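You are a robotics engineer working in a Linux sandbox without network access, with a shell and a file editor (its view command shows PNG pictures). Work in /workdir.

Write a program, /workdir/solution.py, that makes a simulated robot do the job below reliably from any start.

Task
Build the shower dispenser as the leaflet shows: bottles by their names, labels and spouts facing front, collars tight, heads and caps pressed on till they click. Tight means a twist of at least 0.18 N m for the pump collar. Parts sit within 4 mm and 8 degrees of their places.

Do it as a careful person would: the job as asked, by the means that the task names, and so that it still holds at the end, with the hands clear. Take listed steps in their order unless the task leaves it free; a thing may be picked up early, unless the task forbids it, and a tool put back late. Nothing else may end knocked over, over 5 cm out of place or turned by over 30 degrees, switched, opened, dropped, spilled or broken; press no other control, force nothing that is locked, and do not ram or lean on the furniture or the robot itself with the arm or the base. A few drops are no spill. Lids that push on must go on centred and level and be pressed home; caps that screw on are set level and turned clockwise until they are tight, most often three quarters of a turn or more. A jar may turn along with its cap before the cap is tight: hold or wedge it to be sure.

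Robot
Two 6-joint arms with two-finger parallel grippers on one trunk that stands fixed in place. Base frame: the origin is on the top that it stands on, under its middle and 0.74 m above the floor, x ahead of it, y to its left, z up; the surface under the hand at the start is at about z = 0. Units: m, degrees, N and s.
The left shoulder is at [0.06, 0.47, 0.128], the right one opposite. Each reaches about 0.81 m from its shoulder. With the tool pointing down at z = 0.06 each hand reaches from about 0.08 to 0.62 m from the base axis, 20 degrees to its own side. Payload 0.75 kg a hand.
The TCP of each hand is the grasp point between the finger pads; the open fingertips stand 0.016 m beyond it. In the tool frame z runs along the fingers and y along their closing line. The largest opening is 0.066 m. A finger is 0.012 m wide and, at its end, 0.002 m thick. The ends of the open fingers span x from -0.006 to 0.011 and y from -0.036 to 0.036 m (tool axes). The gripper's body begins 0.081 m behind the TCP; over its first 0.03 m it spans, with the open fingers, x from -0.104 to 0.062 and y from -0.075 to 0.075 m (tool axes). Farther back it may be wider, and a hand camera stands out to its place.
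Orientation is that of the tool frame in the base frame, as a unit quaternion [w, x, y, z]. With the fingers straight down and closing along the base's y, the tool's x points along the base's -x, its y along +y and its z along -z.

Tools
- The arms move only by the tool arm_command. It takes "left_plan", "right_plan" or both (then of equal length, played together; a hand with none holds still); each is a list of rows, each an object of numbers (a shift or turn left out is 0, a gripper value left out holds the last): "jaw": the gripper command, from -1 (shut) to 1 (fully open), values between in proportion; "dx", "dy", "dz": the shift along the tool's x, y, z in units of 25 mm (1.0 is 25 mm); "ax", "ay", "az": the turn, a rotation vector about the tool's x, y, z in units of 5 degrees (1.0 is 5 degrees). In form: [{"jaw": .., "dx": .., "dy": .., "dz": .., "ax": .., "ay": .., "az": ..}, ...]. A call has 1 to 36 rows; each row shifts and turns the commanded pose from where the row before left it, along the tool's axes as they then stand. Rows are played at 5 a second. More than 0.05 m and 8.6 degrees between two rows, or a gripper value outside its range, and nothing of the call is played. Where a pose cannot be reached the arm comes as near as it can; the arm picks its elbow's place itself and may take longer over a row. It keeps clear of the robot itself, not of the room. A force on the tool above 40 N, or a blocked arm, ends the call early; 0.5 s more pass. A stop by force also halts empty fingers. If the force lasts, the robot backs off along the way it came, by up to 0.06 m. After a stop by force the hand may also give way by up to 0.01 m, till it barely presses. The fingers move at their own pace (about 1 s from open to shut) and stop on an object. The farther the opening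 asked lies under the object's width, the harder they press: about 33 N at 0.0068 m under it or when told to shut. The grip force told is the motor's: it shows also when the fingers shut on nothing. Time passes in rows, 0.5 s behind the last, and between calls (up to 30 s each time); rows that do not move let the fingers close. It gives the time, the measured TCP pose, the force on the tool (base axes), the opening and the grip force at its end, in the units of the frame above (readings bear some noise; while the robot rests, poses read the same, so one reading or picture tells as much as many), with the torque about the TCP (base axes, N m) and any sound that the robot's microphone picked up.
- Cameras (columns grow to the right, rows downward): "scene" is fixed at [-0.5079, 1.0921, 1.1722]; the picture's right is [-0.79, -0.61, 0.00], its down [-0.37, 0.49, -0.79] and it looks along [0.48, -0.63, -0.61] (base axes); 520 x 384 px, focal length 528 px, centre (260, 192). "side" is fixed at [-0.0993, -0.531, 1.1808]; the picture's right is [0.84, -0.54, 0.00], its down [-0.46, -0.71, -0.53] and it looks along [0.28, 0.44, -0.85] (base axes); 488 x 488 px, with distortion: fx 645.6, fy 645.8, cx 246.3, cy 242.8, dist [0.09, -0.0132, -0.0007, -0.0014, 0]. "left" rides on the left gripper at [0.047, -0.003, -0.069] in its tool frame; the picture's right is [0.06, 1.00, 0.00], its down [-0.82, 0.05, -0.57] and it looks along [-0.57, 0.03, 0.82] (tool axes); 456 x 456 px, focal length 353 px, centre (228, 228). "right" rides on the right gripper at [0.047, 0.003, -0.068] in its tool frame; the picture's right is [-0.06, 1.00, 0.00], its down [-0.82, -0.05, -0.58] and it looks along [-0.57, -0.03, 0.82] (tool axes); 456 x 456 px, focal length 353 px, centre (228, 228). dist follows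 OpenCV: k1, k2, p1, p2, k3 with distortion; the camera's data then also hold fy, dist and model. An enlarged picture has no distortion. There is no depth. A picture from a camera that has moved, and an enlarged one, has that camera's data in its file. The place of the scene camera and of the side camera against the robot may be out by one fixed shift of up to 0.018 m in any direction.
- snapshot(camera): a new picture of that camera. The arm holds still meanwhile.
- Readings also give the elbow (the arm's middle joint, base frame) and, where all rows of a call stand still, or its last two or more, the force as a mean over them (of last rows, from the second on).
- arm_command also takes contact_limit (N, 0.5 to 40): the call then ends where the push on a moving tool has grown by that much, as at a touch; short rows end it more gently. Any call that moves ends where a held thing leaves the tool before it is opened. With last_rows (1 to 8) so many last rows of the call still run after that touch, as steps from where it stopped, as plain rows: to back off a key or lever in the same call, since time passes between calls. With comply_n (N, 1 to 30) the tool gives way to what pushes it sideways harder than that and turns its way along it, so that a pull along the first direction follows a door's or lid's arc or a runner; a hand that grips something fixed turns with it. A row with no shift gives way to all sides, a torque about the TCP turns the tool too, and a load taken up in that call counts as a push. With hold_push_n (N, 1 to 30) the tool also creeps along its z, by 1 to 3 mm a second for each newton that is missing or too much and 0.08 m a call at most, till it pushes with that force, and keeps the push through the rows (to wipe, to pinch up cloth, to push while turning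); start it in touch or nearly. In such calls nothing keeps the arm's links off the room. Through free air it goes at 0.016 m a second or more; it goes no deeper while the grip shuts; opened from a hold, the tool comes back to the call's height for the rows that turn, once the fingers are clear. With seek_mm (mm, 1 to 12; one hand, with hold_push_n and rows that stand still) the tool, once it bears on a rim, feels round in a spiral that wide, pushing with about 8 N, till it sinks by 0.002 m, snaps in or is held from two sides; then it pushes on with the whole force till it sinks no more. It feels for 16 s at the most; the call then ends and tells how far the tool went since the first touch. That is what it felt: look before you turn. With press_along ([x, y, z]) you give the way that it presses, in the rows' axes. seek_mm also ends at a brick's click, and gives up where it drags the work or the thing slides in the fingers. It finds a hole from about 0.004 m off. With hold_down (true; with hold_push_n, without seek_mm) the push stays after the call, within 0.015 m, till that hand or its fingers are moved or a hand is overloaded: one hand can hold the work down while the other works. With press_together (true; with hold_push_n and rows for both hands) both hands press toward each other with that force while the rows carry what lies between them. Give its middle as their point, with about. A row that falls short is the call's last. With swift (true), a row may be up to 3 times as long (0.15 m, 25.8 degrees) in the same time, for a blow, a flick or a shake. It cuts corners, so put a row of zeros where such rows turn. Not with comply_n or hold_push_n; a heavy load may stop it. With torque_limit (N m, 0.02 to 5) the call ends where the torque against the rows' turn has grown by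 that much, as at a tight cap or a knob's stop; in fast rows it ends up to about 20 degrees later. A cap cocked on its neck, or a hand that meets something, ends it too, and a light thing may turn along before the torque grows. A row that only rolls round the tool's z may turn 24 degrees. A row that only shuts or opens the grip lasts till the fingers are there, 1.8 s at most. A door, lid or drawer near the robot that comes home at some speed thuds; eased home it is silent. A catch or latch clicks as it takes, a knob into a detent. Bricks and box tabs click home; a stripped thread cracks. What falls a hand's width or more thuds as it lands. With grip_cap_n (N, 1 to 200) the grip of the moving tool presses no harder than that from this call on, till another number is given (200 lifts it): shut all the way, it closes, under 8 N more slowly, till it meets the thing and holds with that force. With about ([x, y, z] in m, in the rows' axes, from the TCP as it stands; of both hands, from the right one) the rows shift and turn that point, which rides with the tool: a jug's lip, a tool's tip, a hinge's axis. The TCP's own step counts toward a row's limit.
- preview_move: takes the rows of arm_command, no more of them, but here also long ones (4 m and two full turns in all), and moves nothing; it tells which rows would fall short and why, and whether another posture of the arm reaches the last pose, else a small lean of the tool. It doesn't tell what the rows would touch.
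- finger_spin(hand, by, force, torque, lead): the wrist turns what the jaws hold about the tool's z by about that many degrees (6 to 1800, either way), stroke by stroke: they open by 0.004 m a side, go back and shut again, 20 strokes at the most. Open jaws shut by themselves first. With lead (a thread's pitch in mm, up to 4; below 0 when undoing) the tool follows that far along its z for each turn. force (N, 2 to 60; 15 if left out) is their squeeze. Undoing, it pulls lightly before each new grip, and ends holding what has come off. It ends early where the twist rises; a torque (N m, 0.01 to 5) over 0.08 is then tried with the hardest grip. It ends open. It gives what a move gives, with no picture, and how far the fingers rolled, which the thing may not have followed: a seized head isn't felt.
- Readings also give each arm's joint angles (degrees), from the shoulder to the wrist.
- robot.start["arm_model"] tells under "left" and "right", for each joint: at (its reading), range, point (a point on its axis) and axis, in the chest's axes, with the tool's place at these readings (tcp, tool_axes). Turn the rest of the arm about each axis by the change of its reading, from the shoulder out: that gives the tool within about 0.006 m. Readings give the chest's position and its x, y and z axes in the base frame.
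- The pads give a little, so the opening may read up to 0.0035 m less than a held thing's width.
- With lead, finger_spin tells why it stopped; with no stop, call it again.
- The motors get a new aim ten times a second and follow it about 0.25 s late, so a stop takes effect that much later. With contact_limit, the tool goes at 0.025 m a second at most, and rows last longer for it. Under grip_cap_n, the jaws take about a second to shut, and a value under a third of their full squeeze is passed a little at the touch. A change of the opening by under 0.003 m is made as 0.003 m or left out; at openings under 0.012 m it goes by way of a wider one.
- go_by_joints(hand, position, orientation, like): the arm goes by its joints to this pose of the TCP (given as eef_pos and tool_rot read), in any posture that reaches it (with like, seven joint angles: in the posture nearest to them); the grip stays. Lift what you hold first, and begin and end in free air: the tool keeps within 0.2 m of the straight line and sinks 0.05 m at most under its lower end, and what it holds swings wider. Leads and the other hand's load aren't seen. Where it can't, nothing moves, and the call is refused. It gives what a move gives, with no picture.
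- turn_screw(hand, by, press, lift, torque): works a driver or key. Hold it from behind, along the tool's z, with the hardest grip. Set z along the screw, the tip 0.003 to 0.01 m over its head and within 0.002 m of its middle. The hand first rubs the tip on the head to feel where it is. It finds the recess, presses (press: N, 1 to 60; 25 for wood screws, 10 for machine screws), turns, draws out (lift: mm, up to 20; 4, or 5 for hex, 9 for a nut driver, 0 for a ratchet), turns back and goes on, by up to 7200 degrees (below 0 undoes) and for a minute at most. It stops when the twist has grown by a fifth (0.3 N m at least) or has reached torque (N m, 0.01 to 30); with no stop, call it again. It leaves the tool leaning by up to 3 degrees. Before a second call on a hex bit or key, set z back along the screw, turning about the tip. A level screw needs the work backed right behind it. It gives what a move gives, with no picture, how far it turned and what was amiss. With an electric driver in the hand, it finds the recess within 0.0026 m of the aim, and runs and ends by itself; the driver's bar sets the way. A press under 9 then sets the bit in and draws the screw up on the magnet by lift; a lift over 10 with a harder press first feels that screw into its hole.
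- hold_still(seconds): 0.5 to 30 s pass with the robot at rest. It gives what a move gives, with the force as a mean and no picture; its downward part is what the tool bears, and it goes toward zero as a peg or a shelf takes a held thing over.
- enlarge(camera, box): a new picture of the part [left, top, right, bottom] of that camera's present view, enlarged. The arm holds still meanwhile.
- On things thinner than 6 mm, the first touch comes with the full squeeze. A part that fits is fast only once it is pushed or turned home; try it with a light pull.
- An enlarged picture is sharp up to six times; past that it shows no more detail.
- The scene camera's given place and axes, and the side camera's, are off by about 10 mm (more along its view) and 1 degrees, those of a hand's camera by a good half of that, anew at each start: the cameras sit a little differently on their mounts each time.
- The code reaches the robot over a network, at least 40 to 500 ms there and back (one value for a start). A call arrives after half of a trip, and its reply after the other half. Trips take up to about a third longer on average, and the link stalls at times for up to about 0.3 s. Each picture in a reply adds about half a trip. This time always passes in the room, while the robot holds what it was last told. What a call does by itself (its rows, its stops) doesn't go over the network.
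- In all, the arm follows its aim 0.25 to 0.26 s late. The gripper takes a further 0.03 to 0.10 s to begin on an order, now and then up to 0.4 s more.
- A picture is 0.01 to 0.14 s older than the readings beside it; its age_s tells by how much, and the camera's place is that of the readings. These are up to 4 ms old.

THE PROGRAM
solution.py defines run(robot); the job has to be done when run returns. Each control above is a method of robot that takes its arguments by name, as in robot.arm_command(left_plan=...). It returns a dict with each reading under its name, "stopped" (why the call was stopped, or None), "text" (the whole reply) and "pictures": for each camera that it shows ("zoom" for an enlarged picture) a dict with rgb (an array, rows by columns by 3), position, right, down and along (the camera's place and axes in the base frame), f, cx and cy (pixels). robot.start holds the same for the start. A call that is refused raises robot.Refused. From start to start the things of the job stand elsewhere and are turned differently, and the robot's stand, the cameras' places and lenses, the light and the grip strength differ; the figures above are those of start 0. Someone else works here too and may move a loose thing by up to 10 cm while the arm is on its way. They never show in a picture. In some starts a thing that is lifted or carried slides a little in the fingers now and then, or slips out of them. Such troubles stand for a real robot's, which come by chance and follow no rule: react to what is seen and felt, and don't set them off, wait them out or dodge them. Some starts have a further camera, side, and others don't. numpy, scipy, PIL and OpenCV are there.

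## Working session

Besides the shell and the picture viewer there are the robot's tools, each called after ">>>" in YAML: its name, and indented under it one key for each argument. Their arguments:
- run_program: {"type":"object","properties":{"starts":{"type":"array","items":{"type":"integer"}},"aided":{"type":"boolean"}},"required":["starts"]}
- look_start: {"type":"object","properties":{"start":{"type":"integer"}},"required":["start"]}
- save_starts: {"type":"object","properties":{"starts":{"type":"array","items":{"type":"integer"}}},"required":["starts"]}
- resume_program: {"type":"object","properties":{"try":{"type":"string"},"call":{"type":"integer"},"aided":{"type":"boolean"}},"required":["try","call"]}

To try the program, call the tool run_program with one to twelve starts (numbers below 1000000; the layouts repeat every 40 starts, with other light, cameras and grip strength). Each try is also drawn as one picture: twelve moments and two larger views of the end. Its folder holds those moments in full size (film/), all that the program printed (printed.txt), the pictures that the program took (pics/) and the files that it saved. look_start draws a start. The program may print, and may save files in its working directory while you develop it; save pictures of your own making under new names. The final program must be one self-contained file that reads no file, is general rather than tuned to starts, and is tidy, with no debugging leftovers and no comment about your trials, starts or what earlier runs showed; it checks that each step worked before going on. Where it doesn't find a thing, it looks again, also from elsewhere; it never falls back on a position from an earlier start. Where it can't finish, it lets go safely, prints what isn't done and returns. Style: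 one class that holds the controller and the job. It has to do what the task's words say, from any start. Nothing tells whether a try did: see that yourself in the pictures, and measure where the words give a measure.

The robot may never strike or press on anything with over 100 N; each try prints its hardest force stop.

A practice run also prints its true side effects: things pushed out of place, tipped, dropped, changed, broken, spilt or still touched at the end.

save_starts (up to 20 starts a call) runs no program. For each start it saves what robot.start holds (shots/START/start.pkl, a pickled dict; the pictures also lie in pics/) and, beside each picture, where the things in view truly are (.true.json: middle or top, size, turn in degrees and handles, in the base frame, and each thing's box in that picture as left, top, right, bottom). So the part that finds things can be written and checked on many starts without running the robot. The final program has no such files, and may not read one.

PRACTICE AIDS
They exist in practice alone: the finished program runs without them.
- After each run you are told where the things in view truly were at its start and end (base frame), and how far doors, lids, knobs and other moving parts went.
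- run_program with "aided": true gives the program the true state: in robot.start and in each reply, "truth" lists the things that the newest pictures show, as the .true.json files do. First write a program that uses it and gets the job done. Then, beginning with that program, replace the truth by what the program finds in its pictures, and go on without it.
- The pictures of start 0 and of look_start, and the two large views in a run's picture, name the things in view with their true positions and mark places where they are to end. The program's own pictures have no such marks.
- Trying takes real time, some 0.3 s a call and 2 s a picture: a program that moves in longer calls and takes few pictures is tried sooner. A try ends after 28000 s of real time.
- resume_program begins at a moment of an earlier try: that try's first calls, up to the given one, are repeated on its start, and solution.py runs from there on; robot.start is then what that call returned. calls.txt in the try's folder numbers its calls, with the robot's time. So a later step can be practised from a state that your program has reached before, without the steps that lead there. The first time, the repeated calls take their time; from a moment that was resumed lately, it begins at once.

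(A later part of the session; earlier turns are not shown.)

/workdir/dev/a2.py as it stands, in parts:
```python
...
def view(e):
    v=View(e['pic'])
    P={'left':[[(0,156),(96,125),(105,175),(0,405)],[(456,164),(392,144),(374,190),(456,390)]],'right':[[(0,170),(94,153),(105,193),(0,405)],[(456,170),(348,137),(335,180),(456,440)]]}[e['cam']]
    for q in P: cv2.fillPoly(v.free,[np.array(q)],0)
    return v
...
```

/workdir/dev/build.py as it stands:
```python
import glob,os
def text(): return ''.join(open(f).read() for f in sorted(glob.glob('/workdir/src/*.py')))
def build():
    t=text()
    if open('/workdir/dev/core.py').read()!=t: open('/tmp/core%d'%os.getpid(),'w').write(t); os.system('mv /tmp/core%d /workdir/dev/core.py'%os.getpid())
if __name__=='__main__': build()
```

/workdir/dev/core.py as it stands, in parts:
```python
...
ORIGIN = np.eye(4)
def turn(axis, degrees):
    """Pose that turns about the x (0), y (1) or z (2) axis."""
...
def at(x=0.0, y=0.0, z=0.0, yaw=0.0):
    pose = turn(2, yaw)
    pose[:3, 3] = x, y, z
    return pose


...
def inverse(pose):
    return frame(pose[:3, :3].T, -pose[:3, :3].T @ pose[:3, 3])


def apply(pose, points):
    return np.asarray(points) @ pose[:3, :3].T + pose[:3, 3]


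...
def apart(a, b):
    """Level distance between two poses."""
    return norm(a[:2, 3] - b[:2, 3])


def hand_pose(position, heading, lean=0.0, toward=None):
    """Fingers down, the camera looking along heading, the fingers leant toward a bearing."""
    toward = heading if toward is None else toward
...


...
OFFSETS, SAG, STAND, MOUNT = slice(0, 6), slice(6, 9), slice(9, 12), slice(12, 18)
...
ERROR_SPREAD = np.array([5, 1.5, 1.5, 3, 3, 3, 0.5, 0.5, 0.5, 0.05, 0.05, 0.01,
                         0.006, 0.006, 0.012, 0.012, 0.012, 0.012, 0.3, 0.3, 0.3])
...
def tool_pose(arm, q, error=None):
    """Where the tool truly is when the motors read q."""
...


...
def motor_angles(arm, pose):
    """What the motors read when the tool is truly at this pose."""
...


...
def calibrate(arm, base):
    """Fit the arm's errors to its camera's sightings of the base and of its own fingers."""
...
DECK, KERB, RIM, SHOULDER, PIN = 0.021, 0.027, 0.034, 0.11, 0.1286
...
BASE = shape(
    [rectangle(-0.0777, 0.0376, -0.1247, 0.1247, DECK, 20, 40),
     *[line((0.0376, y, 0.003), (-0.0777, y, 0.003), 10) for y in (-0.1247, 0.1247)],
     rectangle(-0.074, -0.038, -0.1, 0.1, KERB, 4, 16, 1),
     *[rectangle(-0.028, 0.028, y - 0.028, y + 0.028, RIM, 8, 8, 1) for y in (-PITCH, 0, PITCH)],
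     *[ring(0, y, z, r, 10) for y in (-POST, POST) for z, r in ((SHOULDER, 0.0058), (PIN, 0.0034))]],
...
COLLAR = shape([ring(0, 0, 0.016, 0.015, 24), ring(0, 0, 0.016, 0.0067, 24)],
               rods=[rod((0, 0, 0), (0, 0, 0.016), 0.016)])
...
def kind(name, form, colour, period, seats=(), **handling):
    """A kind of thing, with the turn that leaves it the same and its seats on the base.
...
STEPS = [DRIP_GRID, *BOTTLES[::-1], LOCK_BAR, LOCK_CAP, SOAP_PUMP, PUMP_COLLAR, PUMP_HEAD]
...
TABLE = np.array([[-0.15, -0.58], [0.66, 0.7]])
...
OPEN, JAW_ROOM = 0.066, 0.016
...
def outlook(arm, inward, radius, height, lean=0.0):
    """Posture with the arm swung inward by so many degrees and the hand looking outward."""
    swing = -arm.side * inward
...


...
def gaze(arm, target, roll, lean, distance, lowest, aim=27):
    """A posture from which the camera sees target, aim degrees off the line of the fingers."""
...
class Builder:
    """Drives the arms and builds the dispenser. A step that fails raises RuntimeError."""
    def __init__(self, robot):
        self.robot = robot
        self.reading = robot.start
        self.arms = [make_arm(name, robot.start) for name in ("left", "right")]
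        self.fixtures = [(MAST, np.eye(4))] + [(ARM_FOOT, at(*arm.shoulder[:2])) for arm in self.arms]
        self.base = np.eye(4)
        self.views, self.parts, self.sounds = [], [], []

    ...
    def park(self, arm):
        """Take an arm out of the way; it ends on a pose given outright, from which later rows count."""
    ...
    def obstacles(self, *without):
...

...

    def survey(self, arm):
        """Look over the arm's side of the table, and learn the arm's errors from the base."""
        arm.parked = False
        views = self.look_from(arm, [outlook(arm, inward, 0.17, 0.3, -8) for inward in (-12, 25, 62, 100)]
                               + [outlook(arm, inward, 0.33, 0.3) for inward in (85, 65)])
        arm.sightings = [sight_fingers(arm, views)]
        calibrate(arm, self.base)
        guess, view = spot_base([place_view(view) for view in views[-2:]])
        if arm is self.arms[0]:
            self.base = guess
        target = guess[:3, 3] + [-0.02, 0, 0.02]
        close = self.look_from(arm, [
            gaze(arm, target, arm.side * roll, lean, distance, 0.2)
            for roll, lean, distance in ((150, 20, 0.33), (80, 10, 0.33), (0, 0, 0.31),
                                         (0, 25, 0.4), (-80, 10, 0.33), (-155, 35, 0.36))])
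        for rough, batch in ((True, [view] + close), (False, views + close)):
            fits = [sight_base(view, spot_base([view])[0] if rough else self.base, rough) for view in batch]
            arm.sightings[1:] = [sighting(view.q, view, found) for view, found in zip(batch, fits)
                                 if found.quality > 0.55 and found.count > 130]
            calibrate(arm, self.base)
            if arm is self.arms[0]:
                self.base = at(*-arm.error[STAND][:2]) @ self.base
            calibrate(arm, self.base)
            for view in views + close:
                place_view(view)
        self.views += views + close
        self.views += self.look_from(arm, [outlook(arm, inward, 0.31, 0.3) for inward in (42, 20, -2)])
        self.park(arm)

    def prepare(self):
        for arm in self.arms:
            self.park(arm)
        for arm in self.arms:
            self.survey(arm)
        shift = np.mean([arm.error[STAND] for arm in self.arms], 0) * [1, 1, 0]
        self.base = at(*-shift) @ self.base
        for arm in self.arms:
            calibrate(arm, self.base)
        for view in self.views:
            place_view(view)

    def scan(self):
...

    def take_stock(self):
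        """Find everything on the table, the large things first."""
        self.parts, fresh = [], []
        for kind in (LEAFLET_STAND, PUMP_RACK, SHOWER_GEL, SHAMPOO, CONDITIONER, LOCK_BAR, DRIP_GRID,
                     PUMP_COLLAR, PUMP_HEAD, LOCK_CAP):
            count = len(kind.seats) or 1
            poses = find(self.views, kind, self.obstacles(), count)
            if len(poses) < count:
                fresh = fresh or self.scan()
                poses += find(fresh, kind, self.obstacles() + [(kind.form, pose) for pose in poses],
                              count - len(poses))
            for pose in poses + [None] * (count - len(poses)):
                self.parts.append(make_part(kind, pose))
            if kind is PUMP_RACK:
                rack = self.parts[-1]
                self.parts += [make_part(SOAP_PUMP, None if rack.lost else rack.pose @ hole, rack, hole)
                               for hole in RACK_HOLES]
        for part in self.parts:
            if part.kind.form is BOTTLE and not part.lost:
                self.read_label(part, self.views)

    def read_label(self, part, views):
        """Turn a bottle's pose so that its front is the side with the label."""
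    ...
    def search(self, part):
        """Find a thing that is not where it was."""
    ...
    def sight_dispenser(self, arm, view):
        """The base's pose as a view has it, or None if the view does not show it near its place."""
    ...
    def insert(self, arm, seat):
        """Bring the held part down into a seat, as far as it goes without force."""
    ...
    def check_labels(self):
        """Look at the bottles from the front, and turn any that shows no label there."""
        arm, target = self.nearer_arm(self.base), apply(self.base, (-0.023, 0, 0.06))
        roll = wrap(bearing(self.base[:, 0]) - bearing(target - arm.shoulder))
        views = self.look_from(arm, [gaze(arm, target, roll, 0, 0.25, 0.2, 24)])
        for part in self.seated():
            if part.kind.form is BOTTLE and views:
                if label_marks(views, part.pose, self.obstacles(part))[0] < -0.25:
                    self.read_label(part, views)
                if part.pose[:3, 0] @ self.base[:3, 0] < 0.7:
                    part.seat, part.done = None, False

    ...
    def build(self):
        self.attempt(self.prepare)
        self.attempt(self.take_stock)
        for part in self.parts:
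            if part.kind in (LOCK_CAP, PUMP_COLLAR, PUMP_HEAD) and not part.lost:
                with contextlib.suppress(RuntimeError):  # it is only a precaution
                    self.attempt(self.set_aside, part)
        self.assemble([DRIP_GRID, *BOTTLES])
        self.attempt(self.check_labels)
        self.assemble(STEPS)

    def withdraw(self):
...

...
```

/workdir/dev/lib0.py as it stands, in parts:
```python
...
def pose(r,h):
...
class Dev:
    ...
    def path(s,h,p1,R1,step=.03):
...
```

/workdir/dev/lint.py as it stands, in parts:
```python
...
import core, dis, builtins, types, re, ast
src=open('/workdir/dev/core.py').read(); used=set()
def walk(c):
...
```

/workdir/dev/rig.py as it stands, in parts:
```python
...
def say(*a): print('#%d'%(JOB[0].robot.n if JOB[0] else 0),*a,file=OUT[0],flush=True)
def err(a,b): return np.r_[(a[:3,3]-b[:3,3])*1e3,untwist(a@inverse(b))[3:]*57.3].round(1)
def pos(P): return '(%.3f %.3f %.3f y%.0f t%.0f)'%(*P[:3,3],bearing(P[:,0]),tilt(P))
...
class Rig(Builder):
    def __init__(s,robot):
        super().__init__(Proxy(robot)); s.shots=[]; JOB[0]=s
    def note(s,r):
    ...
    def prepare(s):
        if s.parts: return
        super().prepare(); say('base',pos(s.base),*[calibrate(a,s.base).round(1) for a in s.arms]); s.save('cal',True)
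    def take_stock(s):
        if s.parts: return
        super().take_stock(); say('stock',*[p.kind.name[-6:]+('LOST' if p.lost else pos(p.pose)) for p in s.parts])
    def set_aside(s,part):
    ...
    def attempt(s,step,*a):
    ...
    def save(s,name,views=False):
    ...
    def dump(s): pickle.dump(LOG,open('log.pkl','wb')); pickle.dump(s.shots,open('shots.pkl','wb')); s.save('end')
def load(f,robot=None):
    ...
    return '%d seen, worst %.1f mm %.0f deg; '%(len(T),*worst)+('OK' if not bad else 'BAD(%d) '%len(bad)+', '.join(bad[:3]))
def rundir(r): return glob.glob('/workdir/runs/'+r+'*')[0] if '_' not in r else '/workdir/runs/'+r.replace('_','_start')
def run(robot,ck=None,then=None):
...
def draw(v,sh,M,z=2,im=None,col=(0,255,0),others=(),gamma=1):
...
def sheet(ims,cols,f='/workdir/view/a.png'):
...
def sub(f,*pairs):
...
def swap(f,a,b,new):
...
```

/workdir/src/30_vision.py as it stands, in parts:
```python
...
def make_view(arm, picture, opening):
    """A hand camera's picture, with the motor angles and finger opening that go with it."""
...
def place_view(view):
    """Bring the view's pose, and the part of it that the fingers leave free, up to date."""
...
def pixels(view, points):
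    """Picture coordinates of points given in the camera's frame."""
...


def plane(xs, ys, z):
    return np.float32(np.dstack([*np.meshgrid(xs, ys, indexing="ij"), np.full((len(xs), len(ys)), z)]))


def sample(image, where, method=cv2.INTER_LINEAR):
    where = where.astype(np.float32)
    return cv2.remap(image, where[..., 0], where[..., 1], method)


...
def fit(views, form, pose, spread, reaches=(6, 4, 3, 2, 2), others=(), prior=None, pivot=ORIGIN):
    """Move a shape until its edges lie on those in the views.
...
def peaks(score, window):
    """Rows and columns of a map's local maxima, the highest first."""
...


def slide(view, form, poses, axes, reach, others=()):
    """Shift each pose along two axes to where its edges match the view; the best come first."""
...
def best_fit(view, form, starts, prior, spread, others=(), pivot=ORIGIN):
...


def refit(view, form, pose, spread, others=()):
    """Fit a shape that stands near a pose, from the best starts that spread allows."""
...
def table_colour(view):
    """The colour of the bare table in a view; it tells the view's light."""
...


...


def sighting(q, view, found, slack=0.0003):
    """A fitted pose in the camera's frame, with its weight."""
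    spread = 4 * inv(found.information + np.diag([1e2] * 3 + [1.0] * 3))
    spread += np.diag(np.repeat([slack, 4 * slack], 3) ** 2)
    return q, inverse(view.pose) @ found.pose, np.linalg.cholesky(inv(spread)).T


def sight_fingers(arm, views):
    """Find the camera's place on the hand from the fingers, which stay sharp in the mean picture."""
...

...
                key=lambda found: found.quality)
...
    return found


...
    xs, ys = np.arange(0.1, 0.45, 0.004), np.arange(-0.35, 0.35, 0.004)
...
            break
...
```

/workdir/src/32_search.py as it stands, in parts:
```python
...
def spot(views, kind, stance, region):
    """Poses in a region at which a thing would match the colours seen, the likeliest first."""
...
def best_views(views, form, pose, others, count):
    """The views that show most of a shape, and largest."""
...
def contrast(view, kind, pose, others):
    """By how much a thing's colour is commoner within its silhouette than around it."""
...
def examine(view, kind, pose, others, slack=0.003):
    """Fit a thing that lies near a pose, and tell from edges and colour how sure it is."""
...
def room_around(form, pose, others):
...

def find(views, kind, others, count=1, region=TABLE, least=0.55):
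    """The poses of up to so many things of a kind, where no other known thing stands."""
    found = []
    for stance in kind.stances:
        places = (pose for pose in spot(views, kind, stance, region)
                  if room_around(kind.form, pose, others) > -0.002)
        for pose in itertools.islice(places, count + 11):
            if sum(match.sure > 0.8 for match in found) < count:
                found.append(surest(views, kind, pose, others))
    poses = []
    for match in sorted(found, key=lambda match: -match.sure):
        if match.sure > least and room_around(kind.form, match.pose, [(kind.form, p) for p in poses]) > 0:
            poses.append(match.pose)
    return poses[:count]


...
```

```bash
cd /workdir && cat > /tmp/e1.py <<'E'
import sys; sys.path.insert(0,'/workdir/dev')
from rig import *
s=open('/workdir/src/30_vision.py').read(); i=s.index('def sight_base(')
s=s[:i]+'''def sight_base(view, starts):
    """Fit the base freely in one view, and tell whether it is plainly seen."""
    found = max((fit([view], BASE, start, (0.03,) * 3 + (6,) * 3, (6, 6, 4, 4, 3, 2, 2)) for start in starts),
                key=lambda found: found.quality)
    found.plain = found.quality > 0.55 and found.count > 130
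    return found


def spot_base(view):
    """Sight the base anywhere in a view, beginning at the likeliest dark or grey patch of its size."""
    xs, ys = np.arange(0.1, 0.45, 0.004), np.arange(-0.35, 0.35, 0.004)
    where = pixels(view, apply(inverse(view.pose), plane(xs, ys, DECK)))
    red, green, blue = tints(view)
    grey, fits = (red - blue > 0.17) & (red - blue < 0.8) & (green < -0.3), []
    for mask in (grey | (green < -0.55), grey, green < -0.4):
        above = sample((np.float32(mask) - 0.5) * view.free, where)
        i, j = peaks(cv2.blur(above, (62, 29)) - 0.78 * cv2.blur(above, (72, 39)), 3)[0]
        guess = at(xs[i] + 0.02, ys[j])
        toward = (guess - view.pose)[:3, 3] / norm((guess - view.pose)[:3, 3])
        poses = [at(*toward * nearer) @ guess @ turn(2, yaw)
                 for yaw in range(-6, 7, 2) for nearer in np.arange(-0.03, 0.031, 0.01)]
        fits.append(sight_base(view, slide(view, BASE, poses, view.pose[:3, :2].T, 0.024)[:6] or [guess]))
        if fits[-1].plain and fits[-1].quality > 0.7:
            break
    return max(fits, key=lambda found: found.plain + found.quality)
'''
open('/workdir/src/30_vision.py','w').write(s)
sub('30','''def sighting(q,''','''def tints(view):
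    """The red, green and blue of each pixel against those of the table, as logarithms."""
    return np.moveaxis(np.log((view.rgb + 5) / (table_colour(view) + 5)), 2, 0)


def sighting(q,''','''def sample(image,''','''def plane(xs, ys, z):
    return np.float32(np.dstack([*np.meshgrid(xs, ys, indexing="ij"), np.full((len(xs), len(ys)), z)]))


def sample(image,''')
sub('32','''def plane(xs, ys, z):
    return np.float32(np.dstack([*np.meshgrid(xs, ys, indexing="ij"), np.full((len(xs), len(ys)), z)]))


''','','np.moveaxis(np.log((view.rgb + 5) / (table_colour(view) + 5)), 2, 0)','tints(view)')
E
python3 /tmp/e1.py; cat src/35_motion.py; grep -n "def gaze" -A22 src/37_planning.py; grep -n "def outlook" -A10 src/37_planning.py
```

```text
# ------------------------------------------------------------------ motion

OPEN, JAW_ROOM = 0.066, 0.016
JITTER = np.array([0.06, 0.05, 0.08, 0.2, 0.2, 0.2])  # degrees of change that do not count as a move
# The robot stops solving for its joints once it is near; a shiver of the wrist makes it finish.
SHIVER = [{"az": 0.15}, {"az": -0.3}, {"az": 0.15}]
REST = [{"dz": 0.0}]
STIFFNESS = np.array([0.72, 4.0, 8.0, 1.0, 1.7, 0.3])  # N m per degree, for each joint


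def make_arm(name, start):
    side = 1 if name == "left" else -1
    pose = read_pose(start, name)
    arm = Record(name=name, side=side, shoulder=np.array([0.06, 0.47 * side, 0.128]),
                 mount=inverse(pose) @ camera_frame(start["pictures"][name]), error=0 * ERROR_SPREAD,
                 sightings=[], direction=np.zeros(6), bias=np.zeros(6), opening=OPEN, held=None,
                 parked=False)
    arm.q = arm.command = backward(at(*-arm.shoulder) @ pose)
    return arm


def lead(q, direction):
    """Degrees by which each joint's command must lead it, against gravity and friction."""
    upper, fore = np.sin(np.radians([q[1] + CRANK, q[1] + q[2]]))
    gravity = np.array([0, -1.0 * (upper + 0.6 * fore), -0.35 * fore, 0, 0, 0])
    return gravity + direction * [0.07, 0.62 + 0.5 * upper, 0.26, 0.03, 0.08, 0.0]


def start_afresh(arm):
    """Take an arm that hangs free to be commanded to where it is."""
    arm.bias, arm.command = np.zeros(6), arm.q + lead(arm.q, arm.direction)


def outlook(arm, inward, radius, height, lean=0.0):
    """Posture with the arm swung inward by so many degrees and the hand looking outward."""
    swing = -arm.side * inward
    return backward(turn(2, swing) @ hand_pose((radius, 0, height - arm.shoulder[2]), 0, lean))


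def straight(arm, start, end):
    """Postures that take the tool along a line."""
    step = untwist(inverse(start) @ end)
    count = 2 + int(norm(step[:3]) / 0.02)
    return [motor_angles(arm, start @ twist(step * t)) for t in np.linspace(0, 1, count)[1:]]


def paced(way, speed):
    """One posture per row along a way, easing in and out."""
    way = np.array(way)
    steps = np.diff(way, axis=0)
    effort = []
    for q, step in zip(way, steps):
        rates = [untwist(inverse(forward(q + t * step)) @ forward(q + (t + 0.01) * step)) * 100
                 for t in (0, 0.5, 1)]
        effort.append(max(max(norm(rate[:3]) * 5 / speed, norm(rate[3:]) / 0.11) for rate in rates))
    marks = np.cumsum([0] + effort)
    count = int(marks[-1]) + 2
    pace = np.r_[0.5, np.ones(count - 2), 0.5]
    return np.array([np.interp(np.cumsum(pace) * marks[-1] / pace.sum(), marks, joint)
                     for joint in way.T]).T


def row(start, end):
    step = untwist(inverse(forward(start)) @ forward(end))
    values = np.r_[step[:3] / 0.025, np.degrees(step[3:]) / 5]
    return dict(zip(("dx", "dy", "dz", "ax", "ay", "az"), values.tolist()))


def short_rows(start, end):
    """Rows from one posture to another, none of them longer than a row may be."""
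    step = untwist(inverse(forward(start)) @ forward(end))
    if norm(step[:3]) < 0.048 and math.degrees(norm(step[3:])) < 8.3:
        return [row(start, end)]
    return short_rows(start, (start + end) / 2) + short_rows((start + end) / 2, end)


def gaze(arm, target, roll, lean, distance, lowest, aim=27):
    """A posture from which the camera sees target, aim degrees off the line of the fingers."""
    toward = bearing(target - arm.shoulder)
    sight = arm.mount[:3, 3] + distance * turn(1, -aim)[:3, 2]
    for more in range(0, 70, 3):
        pose = hand_pose(target, toward + roll, lean + more, toward) @ at(*-sight)
        pose[2, 3] = max(pose[2, 3], lowest)
        if within_reach(motor_angles(arm, pose)):
            return motor_angles(arm, pose)
    return None
```

```bash
cd /workdir && cat > /tmp/e2.py <<'E'
import sys; sys.path.insert(0,'/workdir/dev')
from rig import *
swap('40','    def survey(self','        shift = np.mean([arm.error[STAND]','''    def first_sight(self, arm, views):
        """A view that shows the base plainly, if need be a new one, and the base's rough place."""
        farther = (view for inward in (75, 55, 95, 35)
                   for view in self.look_from(arm, [outlook(arm, inward, 0.4, 0.3, 10)]))
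        for view in itertools.chain(views, farther):
            if (found := spot_base(place_view(view))).plain:
                return view, at(*found.pose[:2, 3])
        raise RuntimeError("the base is not to be seen")

    def survey(self, arm):
        """Views of the arm's side of the table. The arm's errors are learnt from those of the base."""
        arm.parked, arm.error = False, 0 * ERROR_SPREAD
        views = self.look_from(arm, [outlook(arm, inward, 0.17, 0.3, -8) for inward in (-12, 25, 62, 100)]
                               + [outlook(arm, inward, 0.33, 0.3) for inward in (85, 65)])
        arm.sightings = [sight_fingers(arm, views)]
        calibrate(arm, self.base)
        first, guess = self.first_sight(arm, views[:-3:-1])
        if arm is self.arms[0]:
            self.base = guess
        close = self.look_from(arm, [
            gaze(arm, apply(guess, (-0.02, 0, DECK)), arm.side * roll, lean, distance, 0.2)
            for roll, lean, distance in ((150, 20, 0.33), (80, 10, 0.33), (0, 0, 0.31),
                                         (0, 25, 0.4), (-80, 10, 0.33), (-155, 35, 0.36))])
        for rough, batch in ((True, [first] + close), (False, views + close)):
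            fits = [spot_base(view) if rough else sight_base(view, [self.base]) for view in batch]
            arm.sightings[1:] = [sighting(view.q, view, found) for view, found in zip(batch, fits) if found.plain]
            calibrate(arm, self.base)
            if arm is self.arms[0]:
                self.base = at(*-arm.error[STAND][:2]) @ self.base
            misfits = calibrate(arm, self.base)
            for view in views + close:
                place_view(view)
        if (misfits < 6).sum() < 6:
            raise RuntimeError(f"the {arm.name} arm's sightings of the base do not agree")
        views += close + self.look_from(arm, [outlook(arm, inward, 0.31, 0.3) for inward in (42, 20, -2)])
        self.park(arm)
        return views

    def prepare(self):
        self.withdraw()
        self.views = [view for arm in self.arms for view in self.survey(arm)]
''')
E
python3 /tmp/e2.py; cat > dev/c1.py <<'E'
"""replay the calibration from saved views"""
from rig import *
for r in sys.argv[1:]:
  for f in sorted(glob.glob('/workdir/runs/'+r.replace('_','_start')+('/' if '_' in r else '*/')+'cal.ck')):
    j=load(f); V=list(j.views); old=[a.error.copy() for a in j.arms]; b0=j.base; j.base=np.eye(4); t0=time.time()
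    def look_from(arm,postures):
        out=[]
        for q in postures:
            if q is not None: out.append(place_view(V.pop(0)))
        return out
    j.look_from=look_from; j.park=lambda arm:0
    try: Builder.prepare(j)
    except Exception as e: print(f,repr(e)); continue
    o=[]
    for a,e in zip(j.arms,old):
        m=calibrate(a,j.base); q=motor_angles(a,hand_pose(apply(j.base,(0,0,.1)),-60*a.side,10))
        o.append('n%d med%.1f max%.1f d%.1f'%(len(m),np.median(m),m.max(),norm(err(inverse(j.base)@tool_pose(a,q),inverse(b0)@tool_pose(a,q,e))[:3])))
    print(f.split('/')[-2],len(V),*o,'%.0fs'%(time.time()-t0),flush=True)
E
cd dev; python3 lint.py; python3 c1.py 042
```

```text
unused globals []
unknown attrs [] unused methods []
unused locals spot {'score'}
unused locals tool {'self'}
lines 1926 long []
042_start44 0 n6 med0.4 max0.8 d6.0 n10 med0.5 max1.2 d0.0 22s
042_start45 0 n9 med0.7 max0.9 d0.0 n10 med0.5 max1.3 d0.0 22s
042_start46 0 n10 med1.0 max1.4 d0.0 n9 med1.1 max2.5 d0.0 27s
042_start47 0 n10 med0.7 max1.2 d0.0 n10 med1.0 max2.4 d0.0 28s
042_start48 0 n10 med0.9 max2.1 d0.0 n10 med1.0 max2.0 d0.0 31s
042_start49 0 n10 med0.6 max1.1 d0.0 n10 med0.7 max1.1 d0.0 23s
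042_start50 0 n10 med0.6 max1.0 d0.0 n9 med0.9 max1.3 d0.1 24s
042_start51 0 n11 med0.6 max1.0 d0.0 n11 med0.9 max1.7 d0.0 25s
042_start52 0 n10 med0.9 max1.6 d0.0 n10 med0.7 max1.7 d0.0 27s
042_start53 0 n10 med0.8 max1.6 d0.0 n10 med0.7 max1.3 d0.0 27s
042_start54 0 n10 med0.7 max1.6 d0.1 n10 med0.7 max2.4 d0.0 29s
042_start69 0 n10 med0.6 max1.3 d0.0 n10 med1.0 max2.4 d0.0 28s
```

```bash
cd /workdir && cat > /tmp/e3.py <<'E'
import sys; sys.path.insert(0,'/workdir/dev')
from rig import *
sub('40','self.views, self.parts, self.sounds = [], [], []','self.parts, self.sounds = [], []',
'''    def prepare(self):
        self.withdraw()
        self.views = [''','''    def prepare(self):
        """Views of the whole table, with both arms calibrated against the base."""
        self.withdraw()
        views = [''',
'''        for view in self.views:
            place_view(view)
''','''        return [place_view(view) for view in views]
''','def take_stock(self):','def take_stock(self, views):','find(self.views, kind','find(views, kind','self.read_label(part, self.views)','self.read_label(part, views)',
'''        self.attempt(self.prepare)
        self.attempt(self.take_stock)
''','''        self.attempt(self.take_stock, self.attempt(self.prepare))
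''')
f='/workdir/dev/rig.py'; s=open(f).read()
s=s.replace("super().prepare(); say('base',pos(s.base),*[calibrate(a,s.base).round(1) for a in s.arms]); s.save('cal',True)","V=s.views=super().prepare(); say('base',pos(s.base),*[calibrate(a,s.base).round(1) for a in s.arms]); s.save('cal',True); s.views=[]; return V")
s=s.replace("def take_stock(s):","def take_stock(s,V):").replace("super().take_stock()","super().take_stock(V)").replace("s.shots=[]; JOB[0]=s","s.shots=[]; s.views=[]; JOB[0]=s")
open(f,'w').write(s)
E
python3 /tmp/e3.py; cd dev; python3 lint.py; cat q6.py q5.py; grep -n "SEARCH" ../runs/042_start44/log.txt; ls ../runs/042_start44 | tr '\n' ' '; ls ../runs/042_start44/pics | tail -3
```

```text
unused globals []
unknown attrs [] unused methods []
unused locals spot {'score'}
unused locals tool {'self'}
lines 1925 long []
"""q6.py RUN... : take_stock offline on saved surveys"""
from rig import *
for r in sys.argv[1:]:
  for f in sorted(glob.glob('/workdir/runs/%s*/cal.ck'%r.replace('_','_start'))):
    j=load(f); S=[]; j.scan=lambda: S.append(1) or j.views; j.read_label=lambda *a: None; t=time.time(); Builder.take_stock(j); T={}
    for v in j.views:
        for t_ in v.truth or []:
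            if t_['name'] in TRUE: T[(t_['name'],*np.round(t_['centre'][:2],2))]=t_
    bad=[]
    for p in j.parts:
        if p.lost: bad.append(p.kind.name+' LOST'); continue
        d=[norm(apply(p.pose,p.kind.form.bounds.mean(0))[:2]-t_['centre'][:2]) for t_ in T.values() if TRUE[t_['name']] is p.kind]
        if d and min(d)>.01: bad.append('%s %.3f'%(p.kind.name,min(d)))
    print(f.split('/')[-2],'' if j.parts[0].lost else pos(j.parts[0].pose),bad,'%.0fs'%(time.time()-t),'scan'*len(S),flush=True)
"""q5.py RUN_S kind n [a b] : candidates of find in survey views (or shots a..b)"""
from rig import *
j=load(rundir(sys.argv[1])+'/cal.ck'); kind=KIND[sys.argv[2]]
if len(sys.argv)>4: j.views=[fat(j,d) for d in pickle.load(open(rundir(sys.argv[1])+'/shots.pkl','rb')) if int(sys.argv[4])<=d['n']<=int(sys.argv[5])]
others=j.obstacles()
for st in kind.stances:
    P=spot(j.views,kind,st,TABLE); ims=[]
    for p in P[:int(sys.argv[3])]:
        print(pos(p),'room %.3f'%room_around(kind.form,p,others),end=' ')
        for v in best_views(j.views,kind.form,p,others,2):
            m=examine(v,kind,p,others); print('| #%d'%v.n,pos(m.pose),'q%.2f c%.2f s%.2f'%(m.quality,m.cover,m.sure),end=' ')
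            if len(ims)<4:
                im=draw(v,kind.form,m.pose,1); ims+=[im,np.repeat((colour_mask(v,kind.colour)*255).astype(np.uint8)[...,None],3,2)]
        print()
sheet(ims,4)
197:#782  SEARCH base
202:#788  SEARCH pump collar
115.ck 152.ck 193.ck 233.ck 277.ck 336.ck 515.ck 631.ck 684.ck 737.ck 78.ck 788.ck cal.ck log.txt pics printed.txt solution.py 887_right.png
890_right.json
890_right.png
```

```bash
cd /workdir/dev && sed -i 's/Builder.take_stock(j)/Builder.take_stock(j,j.views)/' q6.py && sed -n 185,225p ../runs/042_start44/log.txt | cut -c1-150; ls ../runs/042_start44/pics/*.png | awk -F/ '{print $NF}' | awk -F_ '$1>785' | tr '\n' ' '; cat ../runs/042_start44/pics/890_right.json
```

```text
#744    still_there examine [ 0.7  0.7 -0.7  0.   0.  -0. ] q0.59 n48 c0.89
#746    still_there examine [ 1.4 -1.7 -4.   0.1  0.1  0. ] q0.72 n48 c0.95
#751    take refit [ 0.1 -0.2 -1.7  0.3  0.2 -0. ] q0.98 n42 
#755    grip [-0.5  0.6  0.1 -0.  -0.  -0. ] q0.89 w0.0314 
#756    sight_dispenser fit [ 3.4  2.7  2.3  0.  -0.2  0.3] q0.63 n442 
#759    grip [ 0.  -0.3  0.1  0.  -0.2  0. ] q0.93 w0.0314 
#774    lower [ 0.2 -0.1 39.1] -> [ 1.2 -2.1 11.5 -1.4 -0.9  0. ] 
#779    sight_dispenser fit [-0.4  0.4  2.3  0.3  0.  -0.2] q0.62 n679 
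#779    sits refit [ 0.3 -2.   1.5  0.5 -0.1 -0. ] q0.47 n34 
#782    sight_dispenser fit [-1.1 -0.8  1.1 -0.2  0.2  0.3] q0.45 n292 
#782    sight_dispenser refit [ -2.6 -10.   -0.4  -0.    0.3  -0.7] q0.56 n267 
#782    revisit refit [ 2.8  0.2 -0.6 -0.1  0.6  0. ] q0.42 n37 
#782  SEARCH base
#784  found (0.250 0.097 0.000 y0 t0)
#786    sight_dispenser fit [-1.   0.1 -0.1  0.2  0.1 -0.6] q0.63 n297 
#786    revisit refit [-0.1 -0.4  1.6  0.7  0.2  0. ] q0.42 n38 
#786  TROUBLE the pump collar is no longer on its seat
#788  SEARCH pump collar
#833  found (0.568 0.659 0.001 y-0 t0)
791_right.png 798_left.png 800_left.png 805_left.png 809_left.png 813_left.png 834_left.png 837_left.png 839_left.png 842_left.png 847_left.png 849_left.png 851_left.png 853_left.png 855_left.png 857_left.png 859_left.png 861_left.png 863_left.png 865_left.png 867_left.png 869_left.png 873_right.png 875_right.png 877_right.png 879_right.png 881_right.png 883_right.png 885_right.png 887_right.png 890_right.png {"position": [0.4075, -0.3733, 0.3396], "right": [-0.2015, 0.9795, 0.0073], "down": [0.6904, 0.1367, 0.7103], "along": [0.6948, 0.1481, -0.7038], "f": 353.2, "cx": 228.0, "cy": 228.0, "age_s": 0.04}
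```

```bash
cd /workdir/dev && cat > q7.py <<'E'
"""per-view scores of true and false candidates -> /workdir/dev/ck/q7_*.pkl"""
from rig import *
R=[]
for r in sys.argv[1:]:
  for f in sorted(glob.glob('/workdir/runs/%s*/cal.ck'%r.replace('_','_start'))):
    j=load(f); j.scan=lambda: j.views; j.read_label=lambda *a: None; Builder.take_stock(j,j.views)
    def rec(kind,pose,others,true):
        V=best_views(j.views,kind.form,pose,others,4); M=[examine(v,kind,pose,others) for v in V]; b=max(M,key=lambda m:m.sure)
        R.append(dict(run=f.split('/')[-2],kind=kind.name,true=true,xy=b.pose[:2,3],m=[(m.quality,m.cover,m.sure,m.count,norm(v.pose[:3,3]-pose[:3,3]),apart(m.pose,b.pose),v.n) for m,v in zip(M,V)]))
    for p in j.parts:
        if p.kind in STEPS and p.kind.colour and not p.lost: rec(p.kind,p.pose,j.obstacles(p),True)
    O=j.obstacles()
    for k in STEPS:
        if k.colour:
            for pose in itertools.islice((p for p in spot(j.views,k,ORIGIN,TABLE) if room_around(k.form,p,O)>-.002),5): rec(k,pose,O,False)
pickle.dump(R,open('/workdir/dev/ck/q7_%s.pkl'%sys.argv[1],'wb'))
E
(OMP_NUM_THREADS=1 timeout 570 python3 q7.py 042 &  OMP_NUM_THREADS=1 timeout 570 python3 q7.py 038; wait); ls -la ck/q7*
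```

```text
ls: cannot access 'ck/q7*': No such file or directory
```

```bash
cd /workdir/dev && (OMP_NUM_THREADS=1 nohup python3 q7.py 042 >/tmp/q7a.log 2>&1 &) ; (OMP_NUM_THREADS=1 nohup python3 q7.py 038 >/tmp/q7b.log 2>&1 &); cat ../src/37_planning.py; ps aux --sort=-%cpu | head -5 | cut -c1-160; free -m
```

```text
# ---------------------------------------------------------------- planning

# Balls (x, y, z, radius in the tool's frame) that amply cover the hand's rail, cameras and wrist.
HAND_BALLS = np.array([*[(x, y, -0.1, 0.026) for x in (-0.012, 0.012) for y in np.linspace(-0.06, 0.06, 7)],
                       (0.052, 0, -0.08, 0.022), (0.045, 0, -0.105, 0.026), (-0.045, 0, -0.12, 0.031),
                       (-0.08, 0, -0.12, 0.038), (0, 0, -0.15, 0.05), (0, 0, -0.2, 0.046)])
SPARE = 0.007  # by so much the balls are larger than they need be
PADS = np.array([0.0033, 0, 0.0113])  # where the fingers hold a part, in the tool's frame
TIPS = FINGER_TIP.mean(0) * [1, 0, 1]
WOUND_BACK = -155  # the wrist's angle at the start of a stroke


def grasp(kind, heading, lean):
    """The tool's pose in the frame of a part; at heading 0 the fingers close along its x."""
    pads = kind.tip + 0.005 * (math.cos(math.radians(lean)) + abs(math.sin(math.radians(lean))))
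    return hand_pose((0, 0, pads), heading + 90, lean) @ at(*-PADS)


def eased(in_hand):
    """A part's pose in the hand, swung back as far as the hand needs to stay clear of the table."""
    lean = bearing([-in_hand[2, 2], in_hand[0, 2]])
    return at(*PADS) @ turn(1, lean - np.clip(lean, -42, 42)) @ at(*-PADS) @ in_hand


def poke(arm, point):
    """The most upright pose of the tool that has the tips of the shut fingers on a point."""
    toward = bearing(point - arm.shoulder)
    for lean in range(0, 45, 3):
        pose = hand_pose(point, toward + 90 * arm.side, lean, toward) @ at(*-TIPS)
        if motor_angles(arm, at(z=0.03) @ pose)[2] > 42:
            break
    return pose


def over_top(arm, part):
    """The posture from which a seated part is looked at before it is pressed."""
    return motor_angles(arm, at(z=0.03) @ poke(arm, apply(part.pose, (0, 0, part.kind.form.bounds[1, 2]))))


def on_axis(arm, part, height=0.04):
    """Upright over a collar, with the fingertips so high over its foot and the wrist wound back."""
    point = part.pose[:3, 3] + [0, 0, height + TIPS[2]]
    return np.r_[motor_angles(arm, hand_pose(point, bearing(point - arm.shoulder)))[:5], WOUND_BACK]


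def bearing_down(arm, q, force):
    """The posture to aim at for the fingers, held up at q, to press down with a force."""
    return q - np.degrees(jacobian(arm, q, PADS)[2]) * force / STIFFNESS


def arm_balls(arm, q, opening):
    """Balls that cover the forearm, the hand and its fingers, in the room."""
    balls = [HAND_BALLS]
    for side in (1, -1):
        tip, root = finger_corners(opening, side)
        balls += [np.c_[tip + t * (root - tip), np.zeros(4)] for t in (0, 0.2, 0.45, 0.7, 1)]
        balls += [[(0, side * (opening / 2 + 0.016), z, 0.024)] for z in (-0.05, -0.072)]
    balls = np.vstack(balls)
    balls[:, :3] = apply(tool_pose(arm, q), balls[:, :3])
    elbow = (stand_pose(arm, arm.error) @ elbow_pose(q + arm.error[OFFSETS]))[:3, 3]
    return np.vstack([balls, np.linspace(balls[len(HAND_BALLS) - 1], [*elbow, 0.046], 7)[1:]])


def clearances(obstacles, balls):
    """For each set of balls, its least distance from the obstacles."""
    flat = np.reshape(balls, (-1, 4))
    gaps = np.ones(len(flat))
    for form, pose in obstacles:
        points = apply(inverse(pose), flat[:, :3])
        near = ((points > form.bounds[0] - 0.08) & (points < form.bounds[1] + 0.08)).all(1)
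        gaps[near] = np.minimum(gaps[near], distance(form, points[near]) - flat[near, 3])
    return gaps.reshape(len(balls), -1).min(1) if len(balls) else gaps


def holds(arms, kind, pose, lift, obstacles, makeshifts=()):
    """The ways to hold a part that stands at pose and to lift it, the best of each sort.

    A part that is taken by a hold of one sort can be set down by any other of that sort.
    """
    found = []
    near = [arm for arm in arms if norm(pose[:2, 3] - arm.shoulder[:2]) < 0.75]
    for arm, heading, lean, (variant, change) in itertools.product(
            near, kind.headings, range(-40, 41, 10), enumerate([ORIGIN, *makeshifts])):
        grip = change @ grasp(kind, heading, lean)
        low = motor_angles(arm, pose @ grip)
        if within_reach(low) and within_reach(high := motor_angles(arm, at(z=lift) @ pose @ grip)):
            cost = ((lean / 30) ** 2 + 2 * bool(variant) + 20 * abs(change[1, 3])
                    + max(0, 55 - high[2], low[2] - 140) / 30 + abs(low[3]) / 150
                    + max(0, 35 - low[4]) / 20 + max(0, abs(low[5]) - 130) / 60)
            found.append(Record(arm=arm, heading=heading, lean=lean, grip=grip, q=low, cost=cost,
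                                sort=(arm.name, heading % kind.period, lean, variant), allowed=None))
    balls = np.array([arm_balls(hold.arm, hold.q, kind.width + JAW_ROOM) for hold in found])
    for hold, cover, gap in zip(found, balls, clearances(obstacles, balls)):
        cover[:, 3] = (cover[:, 3] - SPARE).clip(0)
        free = gap > 0.001 or gap > -SPARE and clearances(obstacles, [cover])[0] > 0.001
        hold.cost += (max(0, 0.008 - gap) / 0.004) ** 2 if free else np.inf
    return {hold.sort: hold for hold in sorted(found, key=lambda hold: -hold.cost) if hold.cost < np.inf}


def pairs(first, second):
    """All pairs of holds of one sort with their cost, the cheapest first."""
    return sorted(((first[sort].cost + second[sort].cost, first[sort], second[sort])
                   for sort in first if sort in second), key=lambda pair: pair[0])


def free_spots(arms, kind, obstacles):
    """Poses in which a part could be put down on the table between the arms, the handiest first."""
    yaws = range(0, min(kind.period, 360), 45)
    spots = [at(x, y, 0, yaw) for x in np.arange(0.1, 0.45, 0.04) for y in np.arange(-0.32, 0.33, 0.04)
             for yaw in yaws]
    body = filling(kind.form, 0.008)
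    gaps = clearances(obstacles, [np.c_[apply(spot, body), np.zeros(len(body))] for spot in spots])
    ranks = [max(norm(spot[:2, 3] - arm.shoulder[:2]) for arm in arms) - 2 * min(gap, 0.06)
             for spot, gap in zip(spots, gaps)]
    return [spots[i] for i in np.argsort(ranks) if gaps[i] > 0.025]


def gaps_along(arm, postures, obstacles):
    """For each posture, the least distance of the arm and its load from the obstacles."""
    return clearances(obstacles, [
        np.vstack([arm_balls(arm, q, arm.opening), np.pad(apply(tool_pose(arm, q), load(arm)), [(0, 0), (0, 1)])])
        for q in postures])


def load(arm):
    """Points that cover what an arm holds, in the tool's frame."""
    if not arm.held:
        return np.zeros((0, 3))
    spans = [np.linspace(low, high, 2 + int((high - low) / 0.012)) for low, high in arm.held.kind.form.bounds.T]
    return apply(arm.held.in_hand, np.reshape(np.meshgrid(*spans), (3, -1)).T)


def raised(arm, q, height):
    """Postures that take the tool straight up to a height, as far as the arm allows."""
    tool = tool_pose(arm, q)
    way = straight(arm, tool, at(z=max(height - tool[2, 3], 0)) @ tool)
    return [np.clip(posture, LOWEST, HIGHEST) for posture in way]


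def route(arm, goal, obstacles):
    """A way from the arm's posture to another: up, across and down, clear of the obstacles."""
    hang = load(arm)[:, 2].max(initial=TIPS[2])
    across = apart(tool_pose(arm, arm.q), tool_pose(arm, goal)) + 0.002 * abs(goal - arm.q)[3:].max()
    scored = []
    for height, tuck in itertools.product((0, 0.14, 0.2, 0.25, 0.3), (0, 0.5)):
        if height or across < 0.06:
            up, down = raised(arm, arm.q, height + hang), raised(arm, goal, height + hang)[::-1]
            middle = (up[-1] + down[0]) / 2
            middle[[1, 2, 4]] += tuck * (outlook(arm, 0, 0.25, min(height + hang, 0.32)) - middle)[[1, 2, 4]]
            way = [*up, middle, *down, goal]
            steps = [*up, *np.linspace(up[-1], middle, 12), *np.linspace(middle, down[0], 12), *down]
            gaps = gaps_along(arm, steps, obstacles)
            risk = ((0.03 - gaps[len(up):-len(down)]).clip(0) / 0.01) ** 2
            scored.append((risk.max() + 10 * (gaps.min() < 0.002) + 3 * height + tuck, way))
            if scored[-1][0] < 3 * height + tuck + 0.1:
                break
    return min(scored, key=lambda item: item[0])[1]
USER       PID %CPU %MEM    VSZ   RSS TTY      STAT START   TIME COMMAND
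root        51  1.2  0.0      0     0 ?        S     2026  15:51 [kswapd0]
               total        used        free      shared  buff/cache   available
Mem:            3984         353        3552          13         321        3630
Swap:              0           0           0
```

```bash
cd /workdir/runs && grep -H "slipped" 03[2478]*/log.txt 04*/log.txt 040*/printed.txt | cut -c1-120; echo; grep -h "TROUBLE" 03[78]*/log.txt 04*/log.txt | cut -d' ' -f3- | sort | uniq -c | sort -rn | head -20; cat 040*/printed.txt | sort | uniq -c; python3 - <<'E'
import glob,re,collections,numpy as np
D=collections.defaultdict(list)
for f in glob.glob('/workdir/runs/03[78]*/log.txt')+glob.glob('/workdir/runs/042*/log.txt'):
    if 'start44' in f: continue
    k=None
    for l in open(f):
        if 'INSTALL' in l: k=' '.join(l.split()[2:-2]).split()[-1]
        m=re.search(r'(sits|revisit) refit.*q([\d.]+) n',l)
        if m: D[k,m[1]].append(float(m[2]))
for k in sorted(D,key=str): print(k,len(D[k]),np.sort(D[k])[:6],np.median(D[k]))
E
```

```text
034_start3/log.txt:#116  TROUBLE the shower gel bottle slipped out of the fingers
042_start46/log.txt:#91  TROUBLE the drip grid slipped out of the fingers

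      5 TROUBLE the pump rack is not to be seen
      5 TROUBLE the drip grid could not be taken
      5 TROUBLE no arm can bring the drip grid to its place
      1 TROUBLE the pump head does not go into its seat
      1 TROUBLE the pump head cannot be set down as it is held
      1 TROUBLE the pump collar is no longer on its seat
      1 TROUBLE the lock cap does not go into its seat
      1 TROUBLE the drip grid slipped out of the fingers
      1 TROUBLE the collar has moved
      1 Giving up: no arm can bring the pump collar to its place
      1 Not fitted: drip grid, shower gel bottle, conditioner bottle, shampoo bottle, lock bar, lock cap, lock cap, pump, pump, pump, pump collar, pump collar, pump collar, pump head, pump head, pump head
     11 The dispenser is built.
      4 Trying again: no arm can bring the pump collar to its place
      1 Trying again: the fingers met something over the pump head
('bar', 'sits') 33 [0.68 0.74 0.79 0.8  0.81 0.81] 0.85
('bottle', 'sits') 99 [0.46 0.49 0.51 0.52 0.52 0.53] 0.63
('cap', 'revisit') 58 [0.62 0.65 0.65 0.66 0.66 0.67] 0.77
('cap', 'sits') 66 [0.63 0.63 0.66 0.67 0.68 0.68] 0.805
('collar', 'revisit') 91 [0.5  0.56 0.61 0.62 0.64 0.64] 0.83
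('collar', 'sits') 90 [0.51 0.52 0.52 0.53 0.55 0.55] 0.785
('grid', 'sits') 33 [0.58 0.62 0.65 0.65 0.66 0.67] 0.88
('head', 'revisit') 162 [0.6  0.61 0.62 0.63 0.63 0.64] 0.74
('head', 'sits') 81 [0.65 0.65 0.65 0.67 0.68 0.71] 0.84
('pump', 'sits') 98 [0.57 0.58 0.58 0.59 0.6  0.61] 0.76
```

```bash
cd /workdir/dev; cat pv.py; ls ../runs/042_start44/pics/*.png | awk -F/ '{print $NF}' | tail -45 | tr '\n' ' '; python3 pv.py 042_44 4 813 834 837 842
```

```text
"""pv.py RUN_S cols n ... : raw pictures by number"""
from rig import *
ims=[]
for n in sys.argv[3:]:
    im=cv2.resize(cv2.imread(glob.glob(rundir(sys.argv[1])+'/pics/%03d_*.png'%int(n))[0]),(420,420)); cv2.putText(im,n,(4,14),0,.5,(0,0,255),1); ims.append(im)
sheet(ims,int(sys.argv[2]))
646_left.png 650_left.png 682_left.png 689_right.png 691_right.png 696_right.png 700_right.png 704_right.png 736_right.png 742_right.png 744_right.png 749_right.png 753_right.png 757_right.png 791_right.png 798_left.png 800_left.png 805_left.png 809_left.png 813_left.png 834_left.png 837_left.png 839_left.png 842_left.png 847_left.png 849_left.png 851_left.png 853_left.png 855_left.png 857_left.png 859_left.png 861_left.png 863_left.png 865_left.png 867_left.png 869_left.png 873_right.png 875_right.png 877_right.png 879_right.png 881_right.png 883_right.png 885_right.png 887_right.png 890_right.png 
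```

View /workdir/view/a.png

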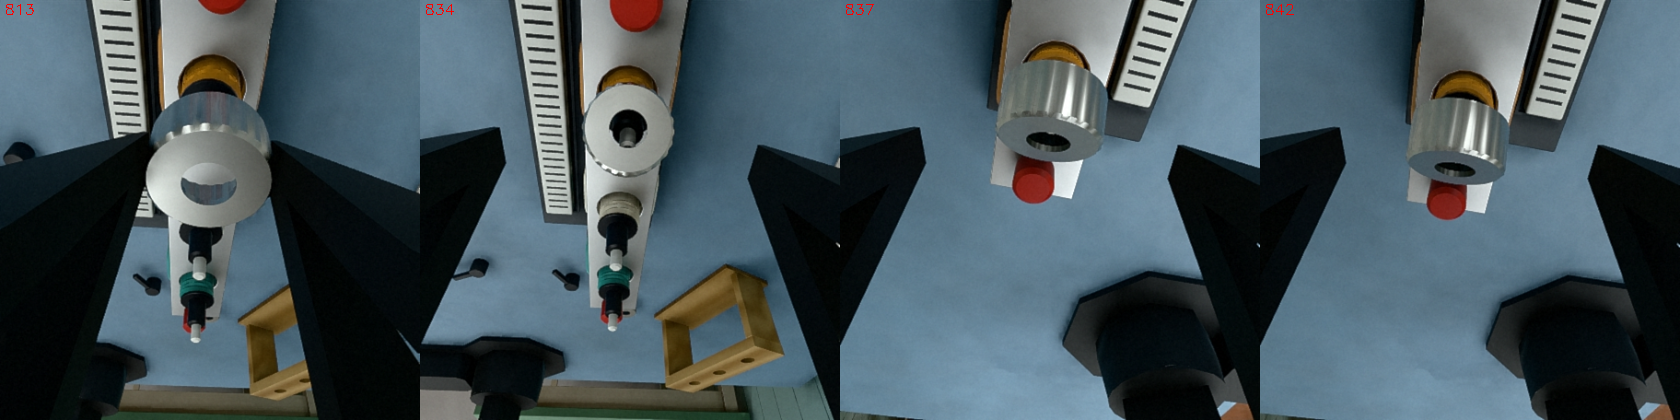

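```bash
cd /workdir/dev && cat > k1.py <<'E'
from rig import *
import json
j=load(rundir('042_44')+'/788.ck'); arm=j.arms[0]; part=[p for p in j.parts if p.lost][0]; kind=part.kind; print(pos(part.pose)); ims=[]
def cocked(view, kind, pose, others):
    leans = [ORIGIN] + [turn(2, toward) @ turn(1, lean) @ turn(2, -toward) for lean in (15, 30) for toward in range(0, 360, 30)]
    poses = [at(z=rise) @ pose @ lean for rise in np.arange(0, kind.entry-kind.rest+.001, 0.005) for lean in leans]
    return max((best_fit(view, kind.form, [], start, (0.003, 0.003, 0.003, 6, 6, kind.play), others) for start in slide(view, kind.form, poses, np.eye(3)[:2], 0.012, others)[:10]), key=lambda f:f.quality*f.count**.5)
for n in (834,837,842):
    f=rundir('042_44')+'/pics/%d_left'%n; pic=json.load(open(f+'.json')); pic['rgb']=cv2.imread(f+'.png')[...,::-1]; v=make_view(arm,pic,OPEN); v.pic=pic
    b=Builder.sight_dispenser(j,arm,v); P=(j.base if b is None else b)@kind.seats[0]@at(z=kind.rest); t=time.time()
    r=cocked(v,kind,P,j.obstacles(part)); print(n,err(r.pose,P),r.quality,r.count,contrast(v,kind,r.pose,j.obstacles(part)),time.time()-t); ims.append(draw(v,COLLAR,r.pose,1.1))
sheet(ims,3)
E
python3 k1.py; ls ck/q7*
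```

```text
(0.250 0.169 0.132 y-1 t0)
834 [  0.7   2.8  14.6 -18.8  -1.2   0.3] 0.8073003635458325 46 0.9907834101382489 2.400073289871216
837 [-1.3 -6.4 20.6 24.7 15.6  0.2] 0.4519580850998561 48 0.8923019804623429 3.074260711669922
842 [-2.1 11.2 25.2 -5.3 16.2 -0.4] 0.40405525856961805 48 0.23116522623869135 3.1999330520629883ls: cannot access 'ck/q7*': No such file or directory
```

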